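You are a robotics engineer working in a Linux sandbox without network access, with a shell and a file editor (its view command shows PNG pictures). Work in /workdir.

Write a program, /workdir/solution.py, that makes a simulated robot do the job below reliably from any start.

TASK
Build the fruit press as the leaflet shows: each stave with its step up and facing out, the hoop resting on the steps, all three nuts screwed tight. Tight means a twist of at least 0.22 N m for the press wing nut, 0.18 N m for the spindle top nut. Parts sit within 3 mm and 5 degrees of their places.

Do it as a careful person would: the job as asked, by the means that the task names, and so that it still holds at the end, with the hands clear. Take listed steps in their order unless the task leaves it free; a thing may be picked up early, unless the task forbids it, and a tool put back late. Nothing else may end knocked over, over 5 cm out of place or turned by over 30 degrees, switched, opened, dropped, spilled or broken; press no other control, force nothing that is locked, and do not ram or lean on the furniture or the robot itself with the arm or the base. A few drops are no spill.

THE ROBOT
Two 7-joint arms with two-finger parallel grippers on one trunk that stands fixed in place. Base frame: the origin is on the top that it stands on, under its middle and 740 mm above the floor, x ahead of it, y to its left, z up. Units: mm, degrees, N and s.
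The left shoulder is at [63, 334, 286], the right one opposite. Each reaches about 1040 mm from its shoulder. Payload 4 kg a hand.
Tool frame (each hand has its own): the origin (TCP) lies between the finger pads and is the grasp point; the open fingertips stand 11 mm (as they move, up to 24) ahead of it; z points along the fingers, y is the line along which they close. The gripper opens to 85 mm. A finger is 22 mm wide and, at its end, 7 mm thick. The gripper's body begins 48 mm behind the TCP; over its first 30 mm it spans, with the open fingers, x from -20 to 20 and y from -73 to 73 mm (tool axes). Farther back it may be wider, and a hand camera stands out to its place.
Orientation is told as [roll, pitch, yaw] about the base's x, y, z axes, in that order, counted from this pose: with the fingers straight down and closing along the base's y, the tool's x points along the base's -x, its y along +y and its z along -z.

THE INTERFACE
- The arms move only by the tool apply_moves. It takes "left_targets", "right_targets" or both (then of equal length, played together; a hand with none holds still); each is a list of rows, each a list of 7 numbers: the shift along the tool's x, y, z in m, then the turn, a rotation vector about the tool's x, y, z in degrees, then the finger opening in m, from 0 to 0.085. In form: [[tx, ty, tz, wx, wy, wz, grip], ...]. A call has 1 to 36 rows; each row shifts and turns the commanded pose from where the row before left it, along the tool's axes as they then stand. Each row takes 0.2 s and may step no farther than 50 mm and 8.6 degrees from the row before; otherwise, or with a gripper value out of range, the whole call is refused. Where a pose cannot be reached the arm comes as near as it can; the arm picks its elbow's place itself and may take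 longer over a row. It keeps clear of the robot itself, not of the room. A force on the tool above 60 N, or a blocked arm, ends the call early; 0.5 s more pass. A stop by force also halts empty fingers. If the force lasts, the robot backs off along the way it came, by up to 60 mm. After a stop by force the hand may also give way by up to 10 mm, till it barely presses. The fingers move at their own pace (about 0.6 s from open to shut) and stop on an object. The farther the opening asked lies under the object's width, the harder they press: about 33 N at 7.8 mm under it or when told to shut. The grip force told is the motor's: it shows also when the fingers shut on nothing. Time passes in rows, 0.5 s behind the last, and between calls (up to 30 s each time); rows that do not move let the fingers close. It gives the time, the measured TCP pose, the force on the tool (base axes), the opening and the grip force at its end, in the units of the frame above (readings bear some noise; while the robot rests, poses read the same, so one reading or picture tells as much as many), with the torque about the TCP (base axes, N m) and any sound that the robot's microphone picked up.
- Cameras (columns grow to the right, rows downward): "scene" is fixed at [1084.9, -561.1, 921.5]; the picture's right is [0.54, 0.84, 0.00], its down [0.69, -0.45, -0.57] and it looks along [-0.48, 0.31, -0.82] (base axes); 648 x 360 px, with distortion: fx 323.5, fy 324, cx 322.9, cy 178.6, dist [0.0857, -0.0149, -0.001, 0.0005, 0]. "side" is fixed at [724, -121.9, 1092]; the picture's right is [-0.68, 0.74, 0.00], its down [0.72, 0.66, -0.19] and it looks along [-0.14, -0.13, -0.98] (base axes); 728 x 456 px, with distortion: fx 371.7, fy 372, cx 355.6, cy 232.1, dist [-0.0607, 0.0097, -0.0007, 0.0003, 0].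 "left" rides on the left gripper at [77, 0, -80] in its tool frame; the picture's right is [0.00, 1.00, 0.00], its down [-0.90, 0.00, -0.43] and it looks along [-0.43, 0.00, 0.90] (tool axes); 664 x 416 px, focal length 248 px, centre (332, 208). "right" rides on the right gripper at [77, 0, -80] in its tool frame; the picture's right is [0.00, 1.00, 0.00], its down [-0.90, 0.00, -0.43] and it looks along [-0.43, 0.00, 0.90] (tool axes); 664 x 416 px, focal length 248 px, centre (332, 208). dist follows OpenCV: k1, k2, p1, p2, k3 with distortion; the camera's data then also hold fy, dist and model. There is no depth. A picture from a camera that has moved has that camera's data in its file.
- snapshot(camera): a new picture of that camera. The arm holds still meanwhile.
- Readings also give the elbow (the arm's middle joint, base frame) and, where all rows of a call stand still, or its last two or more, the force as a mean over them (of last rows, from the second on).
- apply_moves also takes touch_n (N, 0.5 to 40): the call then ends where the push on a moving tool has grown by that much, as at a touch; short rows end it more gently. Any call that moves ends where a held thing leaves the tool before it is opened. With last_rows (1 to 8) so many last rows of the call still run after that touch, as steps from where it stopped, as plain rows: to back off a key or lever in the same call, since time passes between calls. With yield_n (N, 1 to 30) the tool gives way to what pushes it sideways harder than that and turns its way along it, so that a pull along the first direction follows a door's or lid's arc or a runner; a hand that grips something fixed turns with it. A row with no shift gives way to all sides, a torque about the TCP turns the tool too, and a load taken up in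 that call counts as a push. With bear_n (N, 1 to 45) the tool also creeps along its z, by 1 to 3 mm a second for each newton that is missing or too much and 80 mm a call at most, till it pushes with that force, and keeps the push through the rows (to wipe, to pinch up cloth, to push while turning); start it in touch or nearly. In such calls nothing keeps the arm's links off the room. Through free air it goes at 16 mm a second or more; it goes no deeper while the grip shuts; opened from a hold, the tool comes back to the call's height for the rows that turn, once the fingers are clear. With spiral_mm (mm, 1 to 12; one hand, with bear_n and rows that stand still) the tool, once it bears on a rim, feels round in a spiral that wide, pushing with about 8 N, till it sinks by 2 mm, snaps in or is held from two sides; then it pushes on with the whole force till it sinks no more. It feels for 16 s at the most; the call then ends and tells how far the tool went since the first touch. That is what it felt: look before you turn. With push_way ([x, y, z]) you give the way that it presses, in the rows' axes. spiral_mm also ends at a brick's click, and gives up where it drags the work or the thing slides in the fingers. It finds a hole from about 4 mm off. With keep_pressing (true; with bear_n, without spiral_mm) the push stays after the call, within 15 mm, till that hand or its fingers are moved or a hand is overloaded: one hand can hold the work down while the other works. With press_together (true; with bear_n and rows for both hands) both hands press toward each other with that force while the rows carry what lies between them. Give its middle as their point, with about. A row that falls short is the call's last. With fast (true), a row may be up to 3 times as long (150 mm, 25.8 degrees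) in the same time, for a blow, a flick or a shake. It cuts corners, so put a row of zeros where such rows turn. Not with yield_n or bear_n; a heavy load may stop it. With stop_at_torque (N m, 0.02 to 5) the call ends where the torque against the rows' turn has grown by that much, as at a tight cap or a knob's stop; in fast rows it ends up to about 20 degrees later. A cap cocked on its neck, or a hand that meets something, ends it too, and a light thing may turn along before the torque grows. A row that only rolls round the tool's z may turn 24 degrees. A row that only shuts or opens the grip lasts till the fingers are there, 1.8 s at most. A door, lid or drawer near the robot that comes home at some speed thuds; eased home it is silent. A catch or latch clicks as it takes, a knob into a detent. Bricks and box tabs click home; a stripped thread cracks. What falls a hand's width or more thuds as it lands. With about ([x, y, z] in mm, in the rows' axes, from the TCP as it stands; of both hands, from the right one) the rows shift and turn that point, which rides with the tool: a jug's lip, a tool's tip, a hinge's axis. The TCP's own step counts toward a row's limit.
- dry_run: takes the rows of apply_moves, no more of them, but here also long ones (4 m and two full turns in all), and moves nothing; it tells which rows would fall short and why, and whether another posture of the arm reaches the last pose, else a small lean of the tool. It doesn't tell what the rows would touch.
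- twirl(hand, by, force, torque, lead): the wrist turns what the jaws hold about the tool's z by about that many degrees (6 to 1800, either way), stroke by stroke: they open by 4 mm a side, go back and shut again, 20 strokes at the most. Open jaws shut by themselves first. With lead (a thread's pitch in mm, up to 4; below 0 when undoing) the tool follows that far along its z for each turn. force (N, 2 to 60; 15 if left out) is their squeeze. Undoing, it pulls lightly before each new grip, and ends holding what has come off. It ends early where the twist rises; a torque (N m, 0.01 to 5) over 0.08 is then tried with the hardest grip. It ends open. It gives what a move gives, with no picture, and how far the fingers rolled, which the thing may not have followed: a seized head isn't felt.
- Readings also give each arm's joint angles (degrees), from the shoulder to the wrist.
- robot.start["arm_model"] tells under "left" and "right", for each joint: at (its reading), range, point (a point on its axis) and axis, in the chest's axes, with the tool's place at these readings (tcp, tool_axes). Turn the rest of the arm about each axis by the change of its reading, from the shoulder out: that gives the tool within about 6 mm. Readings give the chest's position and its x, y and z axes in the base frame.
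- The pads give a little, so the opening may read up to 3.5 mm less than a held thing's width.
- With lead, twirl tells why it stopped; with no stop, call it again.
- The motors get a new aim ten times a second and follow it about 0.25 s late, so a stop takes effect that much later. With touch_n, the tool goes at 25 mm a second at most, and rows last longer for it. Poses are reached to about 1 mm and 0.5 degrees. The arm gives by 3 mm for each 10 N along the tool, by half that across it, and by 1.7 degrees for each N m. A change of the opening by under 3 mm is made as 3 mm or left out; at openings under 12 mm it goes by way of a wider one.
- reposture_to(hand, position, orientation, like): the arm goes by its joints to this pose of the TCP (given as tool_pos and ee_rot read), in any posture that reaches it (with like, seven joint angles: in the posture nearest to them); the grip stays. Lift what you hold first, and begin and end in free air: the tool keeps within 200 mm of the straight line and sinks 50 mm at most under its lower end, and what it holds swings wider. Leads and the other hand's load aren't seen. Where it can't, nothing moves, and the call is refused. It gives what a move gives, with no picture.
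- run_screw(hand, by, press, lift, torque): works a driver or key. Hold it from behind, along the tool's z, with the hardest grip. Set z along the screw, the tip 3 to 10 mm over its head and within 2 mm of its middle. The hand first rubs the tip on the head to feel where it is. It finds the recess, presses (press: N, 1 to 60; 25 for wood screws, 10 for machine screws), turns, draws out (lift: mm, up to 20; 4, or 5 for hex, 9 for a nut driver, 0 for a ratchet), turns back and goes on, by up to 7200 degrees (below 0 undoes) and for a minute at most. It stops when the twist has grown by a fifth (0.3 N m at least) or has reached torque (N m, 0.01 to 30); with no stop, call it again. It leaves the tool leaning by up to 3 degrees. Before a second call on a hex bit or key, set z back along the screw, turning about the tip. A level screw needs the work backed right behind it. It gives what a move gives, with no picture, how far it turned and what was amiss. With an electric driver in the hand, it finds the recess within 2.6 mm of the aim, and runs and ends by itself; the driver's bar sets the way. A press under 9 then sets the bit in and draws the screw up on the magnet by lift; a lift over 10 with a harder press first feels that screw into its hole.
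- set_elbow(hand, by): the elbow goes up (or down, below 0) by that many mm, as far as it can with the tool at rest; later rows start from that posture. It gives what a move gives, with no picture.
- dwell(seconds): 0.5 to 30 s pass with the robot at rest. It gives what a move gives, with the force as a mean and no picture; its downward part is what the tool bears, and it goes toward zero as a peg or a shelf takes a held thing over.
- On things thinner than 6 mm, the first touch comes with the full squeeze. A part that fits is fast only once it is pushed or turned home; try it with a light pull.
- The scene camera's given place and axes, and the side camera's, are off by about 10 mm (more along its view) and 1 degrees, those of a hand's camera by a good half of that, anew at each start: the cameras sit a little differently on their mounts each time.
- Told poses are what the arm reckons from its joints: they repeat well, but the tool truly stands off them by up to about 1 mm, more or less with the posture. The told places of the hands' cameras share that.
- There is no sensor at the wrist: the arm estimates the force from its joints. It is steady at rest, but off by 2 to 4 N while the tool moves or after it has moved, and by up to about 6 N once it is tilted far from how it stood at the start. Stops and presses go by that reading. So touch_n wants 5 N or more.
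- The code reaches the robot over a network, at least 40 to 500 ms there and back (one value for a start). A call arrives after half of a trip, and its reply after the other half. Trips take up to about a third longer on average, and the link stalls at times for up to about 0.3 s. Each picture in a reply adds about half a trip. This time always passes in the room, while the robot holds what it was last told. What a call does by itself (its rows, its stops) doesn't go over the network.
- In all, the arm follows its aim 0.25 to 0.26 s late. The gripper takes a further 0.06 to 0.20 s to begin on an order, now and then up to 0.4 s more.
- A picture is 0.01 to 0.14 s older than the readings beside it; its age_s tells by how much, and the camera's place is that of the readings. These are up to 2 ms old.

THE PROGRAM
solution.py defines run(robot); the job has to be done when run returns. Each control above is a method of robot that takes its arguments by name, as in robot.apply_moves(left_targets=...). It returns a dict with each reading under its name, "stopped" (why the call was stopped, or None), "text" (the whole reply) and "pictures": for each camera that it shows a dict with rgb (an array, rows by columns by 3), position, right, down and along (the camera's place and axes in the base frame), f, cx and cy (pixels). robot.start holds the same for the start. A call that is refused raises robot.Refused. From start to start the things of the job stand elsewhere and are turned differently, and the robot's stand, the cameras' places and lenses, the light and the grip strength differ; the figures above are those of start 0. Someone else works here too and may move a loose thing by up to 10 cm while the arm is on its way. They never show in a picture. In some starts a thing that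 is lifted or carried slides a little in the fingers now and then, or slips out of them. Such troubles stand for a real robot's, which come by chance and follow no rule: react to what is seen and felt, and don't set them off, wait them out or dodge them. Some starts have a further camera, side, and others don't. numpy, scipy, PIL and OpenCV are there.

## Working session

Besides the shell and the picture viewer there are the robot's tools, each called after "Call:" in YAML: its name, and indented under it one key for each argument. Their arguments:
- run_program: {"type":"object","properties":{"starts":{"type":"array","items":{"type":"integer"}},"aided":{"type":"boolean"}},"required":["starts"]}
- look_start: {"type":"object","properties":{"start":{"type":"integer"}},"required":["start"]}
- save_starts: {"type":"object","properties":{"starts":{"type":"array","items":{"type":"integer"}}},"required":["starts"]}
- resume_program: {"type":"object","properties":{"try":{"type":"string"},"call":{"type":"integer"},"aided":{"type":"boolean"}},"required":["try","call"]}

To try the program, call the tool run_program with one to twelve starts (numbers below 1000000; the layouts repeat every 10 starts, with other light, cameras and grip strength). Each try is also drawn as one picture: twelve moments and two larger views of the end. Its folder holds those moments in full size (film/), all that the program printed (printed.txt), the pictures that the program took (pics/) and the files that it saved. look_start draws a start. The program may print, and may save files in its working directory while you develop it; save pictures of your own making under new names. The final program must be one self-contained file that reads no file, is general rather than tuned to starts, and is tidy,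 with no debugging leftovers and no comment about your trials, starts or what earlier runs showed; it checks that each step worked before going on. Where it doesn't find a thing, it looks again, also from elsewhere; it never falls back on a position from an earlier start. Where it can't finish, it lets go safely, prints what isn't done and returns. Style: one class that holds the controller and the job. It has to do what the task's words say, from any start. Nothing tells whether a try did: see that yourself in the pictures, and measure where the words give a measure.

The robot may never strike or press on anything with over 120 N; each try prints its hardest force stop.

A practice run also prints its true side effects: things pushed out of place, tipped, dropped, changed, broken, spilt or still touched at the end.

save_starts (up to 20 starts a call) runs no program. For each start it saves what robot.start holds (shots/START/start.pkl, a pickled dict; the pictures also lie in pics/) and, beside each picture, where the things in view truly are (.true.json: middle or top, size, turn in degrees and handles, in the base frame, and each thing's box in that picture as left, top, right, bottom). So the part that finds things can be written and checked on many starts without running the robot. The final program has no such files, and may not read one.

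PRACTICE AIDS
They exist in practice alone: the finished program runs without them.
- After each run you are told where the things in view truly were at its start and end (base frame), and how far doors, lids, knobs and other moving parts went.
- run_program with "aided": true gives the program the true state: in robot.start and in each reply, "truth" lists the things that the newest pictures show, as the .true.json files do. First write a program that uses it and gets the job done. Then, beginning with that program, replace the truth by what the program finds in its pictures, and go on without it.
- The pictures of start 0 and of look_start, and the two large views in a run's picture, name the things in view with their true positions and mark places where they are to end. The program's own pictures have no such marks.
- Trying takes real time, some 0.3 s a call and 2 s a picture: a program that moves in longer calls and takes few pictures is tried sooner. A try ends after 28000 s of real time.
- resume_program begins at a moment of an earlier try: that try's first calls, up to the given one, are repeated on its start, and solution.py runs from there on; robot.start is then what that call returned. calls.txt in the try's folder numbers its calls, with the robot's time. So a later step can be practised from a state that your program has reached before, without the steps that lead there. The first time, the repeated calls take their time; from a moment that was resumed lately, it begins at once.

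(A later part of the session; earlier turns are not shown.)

```bash
cd /workdir; sed -n '835,895p;1002,1116p;1146,1207p' runs/026_start92/log.txt | grep -v "^      >>\|match " | cut -c1-200
```

```text
#328 t612.2 r peek.travel 2 at [ 525.6 -111.5  163. ] [-10.1  -0.1  -3.3] F [0.5 0.6 0.4] Tz 0.01 gap 85.2 0.1 J [ 18  41 -21  78  23  71 132]
#329 snap v095
#330 t617.4 r peek.travel 18 at [521.4 -92.9 159.2] [  15.   -13.2 -144.8] F [-1.1  1.   2.4] Tz 0.15 gap 85.2 0.0 J [45 46 18 71  4 77  5]
#331 snap v096
      recognise stave 0.68 n434 by [-0.1, -0.2, -0.0] [1.7, 0.2, 0.1]
EXAMINED stave True [476.2, -159.1, 36.5] rpy [84.6, -3.9, 121.0]
EXAMINED stave True [476.2, -159.1, 36.5] rpy [84.6, -3.9, 121.0]
PLAN stave right final PUSH score -4.1 w0 grip [10.6, 28.3, -3.7] rpy [-110.0, 60.0, -67.1] tilt 48->48 to [513.0, -128.2, 36.5] rpy [84.6, -3.9, 121.0] 22.7s
#332 t640.3 r travel.set_fingers 1 at [521.3 -93.  159. ] [  15.   -13.3 -144.5] F [-1.   0.8  2.2] Tz 0.15 gap 0.0 28.5 J [45 46 18 71  4 77  5]
#333 t645.1 r approach.travel 19 at [ 466.5 -156.5  119.7] [  38.2   31.4 -164. ] F [0.4 0.7 1.1] Tz -0.16 gap 0.0 28.0 J [ 82  45  40 117  40  33 -81]
#334 snap v097
      approach stave 0.58 n627 by [0.6, -0.2, -1.3] [-0.4, -0.3, -0.1]
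      refit stave 0.71 n214 by [0.2, 0.3, -0.2] [0.7, 0.2, -0.0]
        facing margin 0.12
#335 t648.5 r advance.push 4 8 at [ 466.9 -154.7   64.7] [  37.7   31.7 -165.4] F [-1.1 -0.3  3.3] Tz 0.09 gap 0.0 28.3 J [ 81  53  40 117  39  27 -86]
#336 t651.2 r advance.push 2 10 at [ 503.8 -124.2   65.2] [  37.7   31.7 -165.4] F [-2.3 -0.3  1.5] Tz -0.05 gap 0.0 28.0 J [ 76  54  36 107  36  33 -81]
#337 t652.1 r advance.push 1 at [ 501.1 -125.3   65.2] [  37.7   31.8 -165.4] F [-1.6 -0.2  0.5] Tz 0.11 gap 0.0 28.0 J [ 77  54  36 108  36  33 -81]
#338 t653.3 r push.rise 2 at [ 501.8 -125.7  110.3] [  37.5   31.7 -165.4] F [-0.9 -0.5  0.1] Tz -0.09 gap 0.0 28.1 J [ 77  48  37 108  37  37 -77]
#339 t655.6 r peek.travel 6 at [503.3 -86.5 153. ] [ -7.8  23.5 147.2] F [-0.2 -0.1  2.7] Tz -0.06 gap 0.0 28.2 J [ 59  29  26 108  13  30 -79]
#340 t657.4 r travel.set_fingers 1 at [503.8 -87.2 152.8] [ -7.8  23.5 147.2] F [ 0.4 -0.2  2.7] Tz -0.03 gap 85.2 0.0 J [ 59  29  26 108  13  30 -79]
#341 snap v098
#342 t660.2 r peek.travel 7 at [511.3 -34.8 135. ] [  38.2   15.7 -167.8] F [-0.2  0.3  0.6] Tz 0.04 gap 85.2 0.0 J [ 64  52  21  75  24  70 -54]
#343 snap v099
      recognise stave 0.12 n367 by [-2.0, -1.7, -3.4] [-0.2, -4.1, 0.1]
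EXAMINED stave True [508.9, -134.1, 38.1] rpy [82.2, -12.7, 116.0]
PLAN stave right final False score -0.7 w58.0R grip [4.6, 15.8, 75.9] rpy [-80.2, -38.8, -19.0] tilt 0->0 to [386.8, 21.6, 9.1] rpy [82.2, -12.7, 161.0] 9.3s
#344 t671.2 r travel.set_fingers 1 at [511.4 -34.4 134.8] [  38.    15.8 -168. ] F [-0.6  0.1  0.9] Tz 0.12 gap 66.5 0.1 J [ 64  52  20  75  24  70 -54]
#345 t675.0 r approach.travel 15 at [ 575.3 -102.6  118.7] [ 0.2  0.  74.9] F [-0.3  0.4  0.9] Tz 0.05 gap 66.5 0.0 J [  39   46   29   77  -23   63 -112]
#346 snap v100
      approach stave 0.64 n568 by [-0.2, 0.1, -0.1] [-0.1, 0.2, -0.1]
      refit stave 0.68 n129 by [-0.1, 0.1, -0.0] [-0.0, 0.0, -0.1]
        facing margin 0.09
#347 t678.4 r fetch.grasp 4 10 at [ 574.9 -103.3   64.3] [ 0.2  0.  75.1] F [ 0.3 -0.1 -0.2] Tz 0.12 gap 66.5 0.0 J [  38   50   27   80  -25   56 -110]
#348 t680.3 r squeeze.set_fingers 1 at [571.2 -94.4  65.2] [ 0.8 -0.8 73.8] F [-5.3 11.4  3. ] Tz -0.93 gap 42.7 34.3 J [  38   50   27   80  -26   56 -112]
#349 t681.9 r advance.fetch 2 at [571.  -97.4  95.4] [ 1.4 -0.2 73.8] F [-6.1  5.9  3.7] Tz -0.81 gap 39.1 29.0 J [  39   48   28   78  -24   61 -112]
#350 snap v101
      check_hold stave 0.05 n142 by [-0.2, 0.4, 0.4] [0.0, 0.1, -0.2]
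      slid? 0.11 in tool [1.2, -0.1, 19.6] [0.0, 0.0, -0.0]
      slid? 0.12 in tool [2.7, -0.1, 15.7] [0.1, 3.4, -0.0]
      slid? 0.20 in tool [10.2, -10.5, 15.7] [17.1, 3.3, -6.0]
#351 t684.1 r set_down.travel 15 at [ 573.1 -102.1  170. ] [ 0.3 -0.1 74.8] F [0.8 0.6 0.2] Tz -0.1 gap 0.0 24.9 J [  39   42   30   74  -21   69 -114] 
Setback with the stave: the hand was stopped on its way (stopped in row 3 (right hand): the held thing left the tool; the commanded pose is now the measured one).
#352 t685.6 r let_go.set_fingers 1 at [ 573.1 -102.   170.1] [ 0.3  0.  74.8] F [0.6 0.6 0.7] Tz -0.1 gap 65.5 0.0 J [  39   43   30   74  -21   69 -114]
#353 t686.8 r let_go.rise 2 at [ 573.3 -102.4  200.1] [ 0.2 -0.1 74.8] F [ 0.5 -0.2  0.5] Tz -0.11 gap 65.5 0.1 J [  39   41   30   71  -20   74 -115]
#354 t688.6 r peek.travel 3 at [550.6 -90.2 143. ] [ 0.  11.4 90.2] F [-0.4  1.3  1.7] Tz -0.03 gap 65.5 0.0 J [  47   46   30   73  -11   70 -110]
#355 t689.9 r travel.set_fingers 1 at [550.9 -90.1 143.2] [ 0.  11.5 90.1] F [0.1 1.1 0.1] Tz 0.03 gap 85.2 0.2 J [  47   46   30   73  -11   70 -110]
PLAN stave right final True score 2.9 w12 grip [0.0, 0.0, 82.5] rpy [0.0, 0.0, 0.0] tilt 0->0 to [539.2, -148.1, 30.0] rpy [0.0, 0.0, -149.2] 0.6s
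#413 t835.6 r travel.set_fingers 1 at [396.2   9.7 160.2] [-28.4  -2.9 170.3] F [0.5 0.4 0.6] Tz -0.01 gap 24.5 0.0 J [ 19  25 -16 115 -36  28 -12]
#414 t838.6 r approach.travel 11 at [405.2  69.6 137.5] [-0.2  0.  90.7] F [-1.   0.3  0.8] Tz 0.0 gap 24.5 0.0 J [  68   41   32   85  -23   61 -120]
#415 snap v121
      approach stave 0.54 n603 by [-0.2, 0.2, -0.8] [0.1, -0.1, -1.0]
      refit stave 0.55 n181 by [-0.1, -0.4, -0.0] [0.2, 0.0, 0.4]
        facing margin 0.20
#416 t842.8 r fetch.grasp 4 10 at [405.2  68.1  83.1] [-0.2 -0.1 90.2] F [-0.1  1.3  0.1] Tz 0.18 gap 24.5 0.1 J [  66   45   30   88  -26   54 -118]
#417 t843.9 r squeeze.set_fingers 1 at [405.2  68.1  83.1] [-0.2 -0.1 90.2] F [0.1 1.3 0.2] Tz 0.18 gap 12.0 34.8 J [  66   45   30   88  -26   54 -118]
#418 t845.2 r advance.fetch 2 at [405.2  68.2 113.5] [-0.2 -0.1 90.2] F [0.2 1.3 0.6] Tz -0.11 gap 12.0 35.1 J [  67   42   31   87  -24   57 -120]
#419 snap v122
      check_hold stave 0.53 n113 by [-0.3, -0.2, -0.7] [-0.0, 0.3, -0.0]
#420 t850.5 r fit_in.travel 19 at [ 540.3 -148.2  222.8] [  -0.5    0.  -149.2] F [-0.5 -0.4  1.4] Tz -0.01 gap 12.0 34.8 J [20 32  0 79  0 69 11]
#421 snap v123
      check_hold stave 0.44 n114 by [-0.0, -0.2, 0.1] [-0.1, -0.1, 0.1]
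      slid? 0.49 in tool [-0.6, 0.2, 1.0] [-0.2, 0.5, -0.4]
      refit base 0.26 n993 by [-1.4, -1.9, 0.0] [0.0, 0.0, -1.2]
      align stave 0.17 n322 by [-0.2, -0.5, 0.0] [0.0, 0.0, -0.0]
#422 t853.1 r advance.fit_in 6 at [ 539.  -148.7  142.5] [  -0.1    0.2 -150.2] F [-1.4  0.3  9.8] Tz 0.1 gap 12.0 35.0 J [20 36  0 87  0 56  9]
#423 snap v124
      check_hold stave 0.45 n83 by [-0.1, 0.3, 0.1] [0.0, 0.0, 0.1]
      refit base 0.22 n827 by [-0.0, -0.8, 0.0] [0.0, 0.0, 0.7]
#424 t855.1 r press.press 11 7 at [ 539.7 -149.1  141.9] [  -0.5   -0.1 -150.7] F [ 0.6  0.2 -0.2] Tz 0.0 gap 12.0 34.6 J [20 37  0 87  0 57  9] 
#425 t857.0 r press.press 6 11 at [ 539.7 -150.3  130.9] [  -0.5   -0.2 -151.2] F [-0.2  0.1  1.4] Tz 0.11 gap 12.0 34.3 J [20 38  0 87  0 56  9]
#426 t858.4 r press.press 1 11 at [ 539.9 -150.1  130.4] [  -0.5   -0.2 -151.2] F [-0.3  0.4  2.7] Tz 0.09 gap 12.0 34.6 J [20 38  0 87  0 55  9] 
   PRESSED stave to 16.9 off aim [ 0.3  0.9 -0.1] grip [0.5, 0.3, -1.0] rpy [0.3, 0.1, 0.2]
#427 t859.3 r lower.lower 1 at [ 539.4 -150.3  137.5] [  -0.5   -0.2 -151.2] F [-0.5  0.   0. ] Tz -0.2 gap 12.0 34.7 J [20 37  0 87  0 56  9]
#428 snap v125
      check_hold stave 0.45 n81 by [0.2, -0.3, -0.2] [0.0, 0.0, -0.0]
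      refit base 0.21 n821 by [0.5, -0.2, 0.0] [0.0, 0.0, 0.2]
LOWERED stave False calls 5 [-0.0, -1.1, 23.8] [0.1, 0.3, -0.6]
#429 t862.6 r advance.fit_in 8 at [ 540.2 -150.6  223.8] [  -0.8   -0.4 -151.2] F [-0.7  1.2  0.4] Tz -0.28 gap 12.0 34.8 J [20 32  0 79 -1 70  9]
#430 t863.9 r fit_in.travel 3 at [ 538.6 -149.2  223.8] [  -0.2    0.  -150.7] F [0.6 0.1 0.9] Tz 0.07 gap 12.0 34.6 J [20 31  0 80  0 69  9]
#431 snap v126
      check_hold stave 0.47 n114 by [-0.1, -0.1, 0.3] [-0.1, -0.1, 0.1]
      refit base 0.29 n994 by [-0.1, -1.1, 0.0] [0.0, 0.0, 0.9]
      align stave 0.18 n326 by [0.4, 0.5, 0.0] [0.0, 0.0, -0.1]
#432 t866.6 r advance.fit_in 6 at [ 538.8 -149.5  155.6] [  -0.1    0.6 -149.7] F [-10.   -3.1  35.1] Tz -0.04 gap 12.0 34.4 J [20 35 -1 87  0 58 10]
#433 snap v127
      check_hold stave 0.45 n86 by [-0.0, -0.0, -0.2] [0.2, 0.1, -0.0]
      refit base 0.23 n865 by [0.2, -0.7, 0.0] [0.0, 0.0, 0.3]
#434 t868.5 r press.press 13 7 at [ 539.3 -149.   155. ] [  -0.4    0.5 -149.7] F [ 1.1 -0.1  1.2] Tz 0.02 gap 12.0 34.6 J [20 35 -1 86  0 58 10] 
#435 t871.9 r press.press 13 11 at [ 538.  -149.9  130.7] [  -0.8   -0.5 -149.7] F [-0.4  0.   2.6] Tz 0.09 gap 12.0 34.6 J [19 38 -1 87  0 56 10]
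#436 t873.3 r press.press 1 11 at [ 538.2 -149.8  130.7] [  -0.8   -0.5 -149.7] F [-0.5  0.2  0.9] Tz 0.17 gap 12.0 34.7 J [19 38 -1 87  0 56 10] 
   PRESSED stave to 17.1 off aim [ 0.3 -0.6 -0.3] grip [0.6, -0.2, -1.1] rpy [0.2, 0.1, 0.3]
#437 t874.2 r lower.lower 1 at [ 538.1 -149.9  137.9] [  -0.8   -0.5 -149.7] F [ 0.4 -0.1  1. ] Tz -0.18 gap 12.0 34.7 J [19 37 -1 87  0 57 10]
#438 snap v128
      check_hold stave 0.46 n83 by [-0.0, 0.3, -0.4] [0.0, 0.0, 0.1]
      refit base 0.21 n816 by [-0.0, -0.5, 0.0] [0.0, 0.0, 0.2]
LOWERED stave False calls 5 [-1.3, 1.1, 23.9] [0.2, 0.8, 0.2]
#439 t877.2 r advance.fit_in 8 at [ 537.8 -149.6  223.8] [  -0.8   -0.5 -149.7] F [-0.4  0.7  0.3] Tz 0.06 gap 12.0 34.2 J [19 32 -2 79  0 70 10]
#440 t878.6 r fit_in.travel 3 at [ 538.1 -150.6  223.9] [  -0.2    0.2 -150.2] F [-0.7  0.8  1.3] Tz 0.06 gap 12.0 35.1 J [19 31 -1 80  1 69  9]
#441 snap v129
      check_hold stave 0.48 n114 by [0.2, -0.3, 0.1] [-0.1, -0.1, 0.0]
      refit base 0.30 n995 by [-0.3, -0.3, 0.0] [0.0, 0.0, 0.9]
      align stave 0.21 n311 by [-0.9, -0.3, 0.0] [0.0, 0.0, -0.1]
#442 t881.2 r advance.fit_in 6 at [ 537.2 -151.8  139. ] [  -0.2   -0.1 -148.7] F [0.1 2.4 2.6] Tz 0.17 gap 12.0 35.5 J [19 36 -2 88  1 56 10]
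#443 snap v130
      check_hold stave 0.47 n82 by [0.0, 0.1, -0.3] [0.0, 0.0, 0.1]
      refit base 0.22 n819 by [0.2, -0.7, 0.0] [0.0, 0.0, -0.3]
#444 t884.5 r press.press 10 7 at [ 537.3 -150.8  130.3] [  -0.2   -0.1 -149.2] F [1.4 1.9 2.2] Tz 0.08 gap 12.0 34.9 J [19 37 -2 88  1 55 10] 
#445 t886.2 r press.press 4 11 at [ 537.3 -150.7  130.3] [  -0.2   -0.1 -149.2] F [0.7 2.  1.3] Tz 0.1 gap 12.0 34.8 J [19 37 -2 88  1 55 10] 
   PRESSED stave to 16.1 off aim [ 0.6 -0.5 -0.2] grip [0.4, -0.0, -1.7] rpy [0.4, 0.1, 0.5]
#446 t887.1 r lower.lower 1 at [ 536.6 -151.2  137.3] [  -0.2   -0.1 -149.2] F [-0.1  1.4  2.2] Tz -0.19 gap 12.0 35.3 J [19 36 -2 88  1 56 10]
#447 snap v131
      check_hold stave 0.48 n83 by [-0.2, 0.1, 0.3] [0.0, 0.0, 0.1]
      refit base 0.23 n814 by [0.4, -1.2, 0.0] [0.0, 0.0, 0.1]
LOWERED stave False calls 4 [-0.8, 0.1, 23.4] [-0.2, 0.1, -0.1]
#448 t890.2 r advance.fit_in 8 at [ 537.  -151.7  223.3] [  -0.2   -0.1 -149.2] F [1.4 0.4 1.5] Tz -0.14 gap 12.0 34.7 J [19 31 -2 80  1 69 10]
Setback with the stave: it does not go into its place.
#449 t891.4 r recover.rise 2 at [ 537.5 -151.7  253.2] [  -0.2   -0.1 -149.2] F [0.  0.9 0.7] Tz -0.06 gap 12.0 34.7 J [19 30 -2 77  1 74 10]
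#450 t896.2 r set_down.travel 19 at [404.7  69.  115.4] [-0.5 -0.3 89.8] F [0.5 1.3 2. ] Tz -0.08 gap 6.0 33.2 J [  66   42   28   87  -22   56 -122]
#451 snap v132
      check_hold stave 0.05 n89 by [-0.4, 0.0, 0.0] [0.0, 0.2, -0.0]
      slid? 0.15 in tool [1.2, -3.4, 25.5] [0.2, 0.0, 0.0]
      slid? 0.30 in tool [33.6, -3.4, -10.0] [0.2, 23.6, -0.1]
      slid? 0.23 in tool [11.5, -4.9, 3.8] [1.8, 4.1, 0.2]
Setback with the stave: it has shifted in the fingers.
#452 t898.1 r recover.rise 2 at [405.   68.9 145.7] [-0.5 -0.3 89.8] F [0.1 0.1 0.7] Tz -0.04 gap 0.0 24.7 J [  66   39   29   85  -20   60 -123] 
#453 t899.9 r set_down.travel 5 at [401.9  69.5 111. ] [  0.  -23.5  89.5] F [0.8 1.6 0.3] Tz 0.02 gap 0.0 25.0 J [ 45  34   8 106 -45  33 -92]
#454 snap v133
Setback with the stave: it slipped out of the fingers.
#455 t902.0 r let_go.set_fingers 1 at [401.8  69.6 110.8] [ -0.1 -24.   89.6] F [0.2 1.6 0.6] Tz -0.14 gap 24.0 0.0 J [ 44  34   8 106 -46  33 -91]
#456 t903.2 r let_go.rise 2 at [402.4  69.3 140.6] [ -0.2 -23.9  89.6] F [-0.5  0.7  1.4] Tz -0.16 gap 24.0 0.1 J [ 46  31  11 105 -42  37 -95]
#457 t906.8 r peek.travel 12 at [367.2  55.3 176.6] [ -7.   15.2 177.6] F [-0.4  0.2  1.3] Tz -0.02 gap 24.0 0.0 J [ 66  24  12 105   6  37 -62]
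#458 t908.3 r travel.set_fingers 1 at [367.3  54.7 177.4] [ -7.1  15.2 177.5] F [-0.2  0.5  1.2] Tz -0.13 gap 85.2 0.1 J [ 66  24  12 105   6  37 -62]
#459 snap v134
#460 t911.8 r peek.travel 10 at [323.7  62.7 152.5] [  37.8   15.7 -108.1] F [ 0.2 -0.7  0.3] Tz 0.0 gap 85.2 0.1 J [ 96  32  22 115  52  37 -55]
#461 snap v135
      recognise stave 0.12 n317 by [0.4, 0.6, 0.3] [2.6, 1.5, -0.8]
#462 t921.3 r peek.travel 6 at [301.   66.  120.8] [   8.3   19.3 -147.2] F [-0.2  0.6  1.5] Tz -0.1 gap 85.2 0.1 J [ 80  29  12 112  24  31 -58]
#463 snap v136
#464 t924.6 r peek.travel 10 at [350.4  34.7 124.2] [-14.7 -13.2 144.2] F [2.3 1.2 1. ] Tz 0.02 gap 85.2 0.1 J [ 36  28  -7 112 -25  30 -58]
#465 snap v137
      recognise stave 0.57 n466 by [-0.6, 0.1, -0.4] [-1.2, -0.2, 0.0]
EXAMINED stave True [399.8, 71.9, 6.0] rpy [-90.0, -0.0, 86.9]
EXAMINED stave True [399.8, 71.9, 6.0] rpy [-90.0, -0.0, 86.9]
PLAN stave right final False score -17.3 w24 grip [0.0, -20.6, 76.7] rpy [0.0, 45.0, -90.0] tilt 45->45 to [402.8, 65.6, 0.0] rpy [0.0, 0.0, -120.0] 0.3s
#466 t927.8 r travel.set_fingers 1 at [349.9  34.8 124.7] [-14.7 -13.1 144.1] F [2.2 0.8 2. ] Tz 0.01 gap 35.5 0.1 J [ 36  28  -7 112 -25  30 -58]
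#467 t935.0 r approach.travel 32 at [322.   76.1  81.6] [ -0.2 -45.   -3.1] F [0.3 0.2 1.8] Tz -0.04 gap 35.5 0.1 J [ 84  44   1 112  70  48  33]
PLAN stave right final True score 0.4 w12 grip [0.0, 0.0, 82.5] rpy [0.0, 0.0, 0.0] tilt 0->0 to [536.8, -151.7, 30.0] rpy [0.0, 0.0, -148.6] 0.6s
#484 t966.8 r travel.set_fingers 1 at [420.3  38.  172.1] [  0.3 -16.5 120.1] F [0.7 0.7 0.9] Tz 0.1 gap 24.5 0.0 J [ 33  34  -4  88 -17  58 -87]
#485 t970.8 r approach.travel 16 at [404.1  64.5 136.6] [   0.1    0.  -119.8] F [1.9 2.7 1.9] Tz 0.17 gap 24.5 0.1 J [ 34  41 -26  84  20  59  -4]
#486 snap v143
      approach stave 0.49 n596 by [0.1, 0.3, 0.9] [0.2, -0.3, 0.8]
      refit stave 0.62 n181 by [0.0, 0.6, -0.0] [-0.1, 0.0, -0.9]
        facing margin 0.24
#487 t974.2 r fetch.grasp 4 10 at [404.4  64.9  82.9] [   0.1    0.1 -119.8] F [0.7 0.5 2.1] Tz 0.11 gap 24.5 0.1 J [ 35  45 -24  87  22  52  -6]
#488 t975.3 r squeeze.set_fingers 1 at [404.4  65.   83. ] [   0.1    0.2 -119.8] F [0.8 0.5 1.9] Tz 0.12 gap 12.0 34.6 J [ 35  45 -24  87  22  52  -6]
#489 t976.6 r advance.fetch 2 at [404.  65. 113.] [   0.1    0.2 -119.8] F [ 0.2  1.  -0.9] Tz -0.05 gap 12.0 34.8 J [ 34  43 -25  86  20  56  -5]
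#490 snap v144
      check_hold stave 0.52 n113 by [-0.1, -0.2, -0.3] [-0.0, -0.0, 0.1]
#491 t980.9 r fit_in.travel 14 at [ 538.  -151.2  224.1] [   0.     0.2 -148.5] F [0.5 1.3 2.7] Tz 0.0 gap 12.0 34.9 J [  8  33 -21  80  12  70   2]
#492 snap v145
      check_hold stave 0.48 n114 by [0.1, -0.3, -0.1] [-0.2, -0.1, 0.1]
      refit base 0.28 n986 by [0.1, -1.3, 0.0] [0.0, 0.0, 0.2]
      align stave 0.19 n321 by [0.3, 0.2, 0.0] [0.0, 0.0, 0.0]
#493 t983.5 r advance.fit_in 6 at [ 535.7 -153.6  138.2] [  -0.2    0.4 -148.4] F [-0.5 -0.3  1.8] Tz 0.05 gap 12.0 35.1 J [  8  38 -19  88  14  56   0]
#494 snap v146
      check_hold stave 0.46 n82 by [-0.1, 0.4, -0.0] [0.2, 0.1, 0.1]
      refit base 0.24 n823 by [0.0, -1.0, 0.0] [0.0, 0.0, 0.7]
#495 t986.7 r press.press 10 7 at [ 537.9 -152.8  130.1] [  -0.3    0.4 -149. ] F [0.1 1.2 3.3] Tz -0.02 gap 12.0 34.6 J [  9  38 -19  88  14  55   0] 
#496 t988.7 r press.press 4 11 at [ 537.6 -153.   130.1] [  -0.3    0.4 -149. ] F [0.  0.8 2.1] Tz 0.08 gap 12.0 35.2 J [  9  38 -19  88  14  55   0] 
   PRESSED stave to 16.6 off aim [ 0.8  0.2 -0.2] grip [-0.0, 0.1, -1.0] rpy [0.0, 0.4, 0.3]
#497 t989.6 r lower.lower 1 at [ 537.2 -153.7  137.2] [  -0.1    0.2 -149. ] F [1.2 0.4 0.2] Tz -0.1 gap 12.0 34.7 J [  9  38 -19  88  14  56   0]
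#498 snap v147
      check_hold stave 0.44 n81 by [0.1, 0.1, -0.5] [-0.2, -0.1, 0.1]
      refit base 0.22 n813 by [0.4, -0.6, 0.0] [0.0, 0.0, 0.3]
LOWERED stave False calls 4 [0.4, -0.4, 23.2] [-0.2, 0.0, -0.3]
#499 t992.7 r advance.fit_in 8 at [ 536.9 -153.7  223.3] [   0.     0.1 -148.9] F [2.2 2.1 0.7] Tz -0.09 gap 12.0 34.1 J [  8  32 -20  80  11  69   2]
#500 t994.2 r fit_in.travel 3 at [ 536.3 -153.6  224.5] [  -0.3    0.5 -149. ] F [-0.5  1.   1.6] Tz 0.13 gap 12.0 34.7 J [  8  32 -20  80  11  69   2]
#501 snap v148
      check_hold stave 0.49 n114 by [0.2, -0.4, 0.3] [-0.0, -0.0, 0.1]
      refit base 0.27 n1000 by [-0.1, -1.3, 0.0] [0.0, 0.0, 1.0]
      align stave 0.19 n323 by [0.5, 0.3, 0.0] [0.0, 0.0, -0.1]
#502 t996.9 r advance.fit_in 6 at [ 536.2 -155.1  137.9] [  -0.4    0.3 -147.5] F [0.2 1.2 1. ] Tz 0.21 gap 12.0 34.7 J [  9  38 -18  88  13  56   2]
#503 snap v149
      check_hold stave 0.45 n82 by [-0.0, 0.2, -0.0] [0.1, 0.0, 0.0]
      refit base 0.26 n808 by [0.0, -2.7, 0.0] [0.0, 0.0, 1.4]
      align stave 0.25 n228 by [0.0, -0.2, 0.0] [0.0, 0.0, 0.1]
#504 t1000.2 r press.press 10 7 at [ 534.3 -158.5  129.8] [  -0.4    0.3 -146.5] F [0.1 0.7 2.5] Tz 0.1 gap 12.0 34.5 J [  8  38 -18  89  13  55   3] 
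#505 t1002.0 r press.press 4 11 at [ 534.5 -158.4  129.8] [  -0.4    0.3 -146.5] F [0.5 0.8 2.7] Tz 0.19 gap 12.0 34.3 J [  8  38 -18  89  13  55   3] 
   PRESSED stave to 16.1 off aim [-0.  -0.2 -0.2] grip [-0.3, 0.2, -1.2] rpy [0.3, 0.3, 0.4]
#506 t1003.0 r lower.lower 1 at [ 534.7 -158.3  137.1] [  -0.4    0.3 -146.5] F [1.2 1.5 1.4] Tz -0.16 gap 12.0 35.0 J [  8  38 -18  89  13  56   3]
#507 snap v150
      check_hold stave 0.43 n82 by [0.1, -0.1, -0.2] [-0.0, -0.0, -0.1]
      refit base 0.46 n810 by [0.4, -2.0, 0.0] [0.0, 0.0, 1.5]
      align stave 0.61 n230 by [0.4, 0.0, 0.0] [0.0, 0.0, 0.0]
#508 t1006.6 r press.press 10 7 at [ 534.6 -161.2  113. ] [  -0.1    0.4 -144.6] F [-0.8  1.   5. ] Tz 0.1 gap 12.0 35.0 J [  8  39 -18  91  14  52   4]
   PRESSED stave to -0.9 off aim [ 0.3  0.2 -1.1] grip [-0.4, 0.0, -1.4] rpy [0.3, 0.3, 0.4]
LOWERED stave True calls 5 [0.6, -0.2, -0.9] [-0.1, -0.2, 0.1]
#509 t1007.7 r let_go.set_fingers 1 at [ 534.5 -161.2  111.8] [  -0.1    0.4 -144.6] F [0.7 2.3 1.7] Tz 0.19 gap 24.0 0.0 J [  8  39 -18  91  14  52   4]
#510 t1009.2 r let_go.rise 3 at [ 534.2 -161.   167.1] [  -0.1    0.4 -144.6] F [1.  0.1 0.8] Tz -0.04 gap 24.0 0.0 J [  7  35 -19  87  12  60   6]
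#511 snap v151
      refit stave 0.39 n125 by [0.3, -0.4, -0.2] [-0.1, 0.0, 0.0]
   off seat stave [ 0.4 -0.2  0.1]
   off seat stave [ 0.4 -0.2  0.1]
==== stave: call 511, t1009.2, real 2146 s, cpu 240 s, 238 MB
```

```bash
cd /workdir && ls && wc -l src/*.py && diff -r src src_old9 && echo same && cat mk.sh
```

```text
__pycache__
ba.py
base.py
cov.py
cov2.py
dev.py
exp
fake.py
harness.py
harness_old.py
kin.py
lg.sh
mk.sh
mounts19.pkl
mounts_pads.pkl
mounts_true.pkl
nuts0.pkl
pics
runs
shots
solution.py
src
src_old1
src_old2
src_old3
src_old4
src_old5
src_old6
src_old7
src_old8
src_old9
start0
sum22.py
t1.py
t10.py
t11.py
t12.py
t13.py
t14.py
t15.py
t16.py
t17.py
t18.py
t19.py
t2.py
t20.py
t21.py
t22.py
t23.py
t24.py
t25.py
t26.py
t27.py
t28.py
t29.py
t3.py
t30.py
t31.py
t32.py
t33.py
t34.py
t35.py
t36.py
t37.py
t38.py
t39.py
t4.py
t40.py
t41.py
t42.py
t43.py
t44.py
t45.py
t46.py
t47.py
t48.py
t49.py
t5.py
t50.py
t51.py
t52.py
t53.py
t54.py
t55.py
t56.py
t57.py
t58.py
t59.py
t6.py
t60.py
t61.py
t62.py
t63.py
t64.py
t65.py
t66.py
t67.py
t68.py
t69.py
t7.py
t70.py
t71.py
t72.py
t73.py
t74.py
t75.py
t76.py
t77.py
t78.py
t79.py
t8.py
t80.py
t81.py
t9.py
tool.py
util.py
v
worlds
   342 src/a_geometry.py
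   106 src/b_parts.py
   282 src/c_vision.py
   219 src/d_arm.py
   198 src/d_grips.py
  1124 src/e_control.py
     4 src/z_run.py
  2275 total
same
#!/bin/bash
# mk.sh        -> final solution.py ; mk.sh dev [experiment.py] -> with logging harness
cd /workdir
if [ -n "$1" ]; then cat src/[a-y]_*.py harness.py $2 > solution.py; else cat src/*.py > solution.py; fi
python -c "import ast;ast.parse(open('/workdir/solution.py').read())"
```

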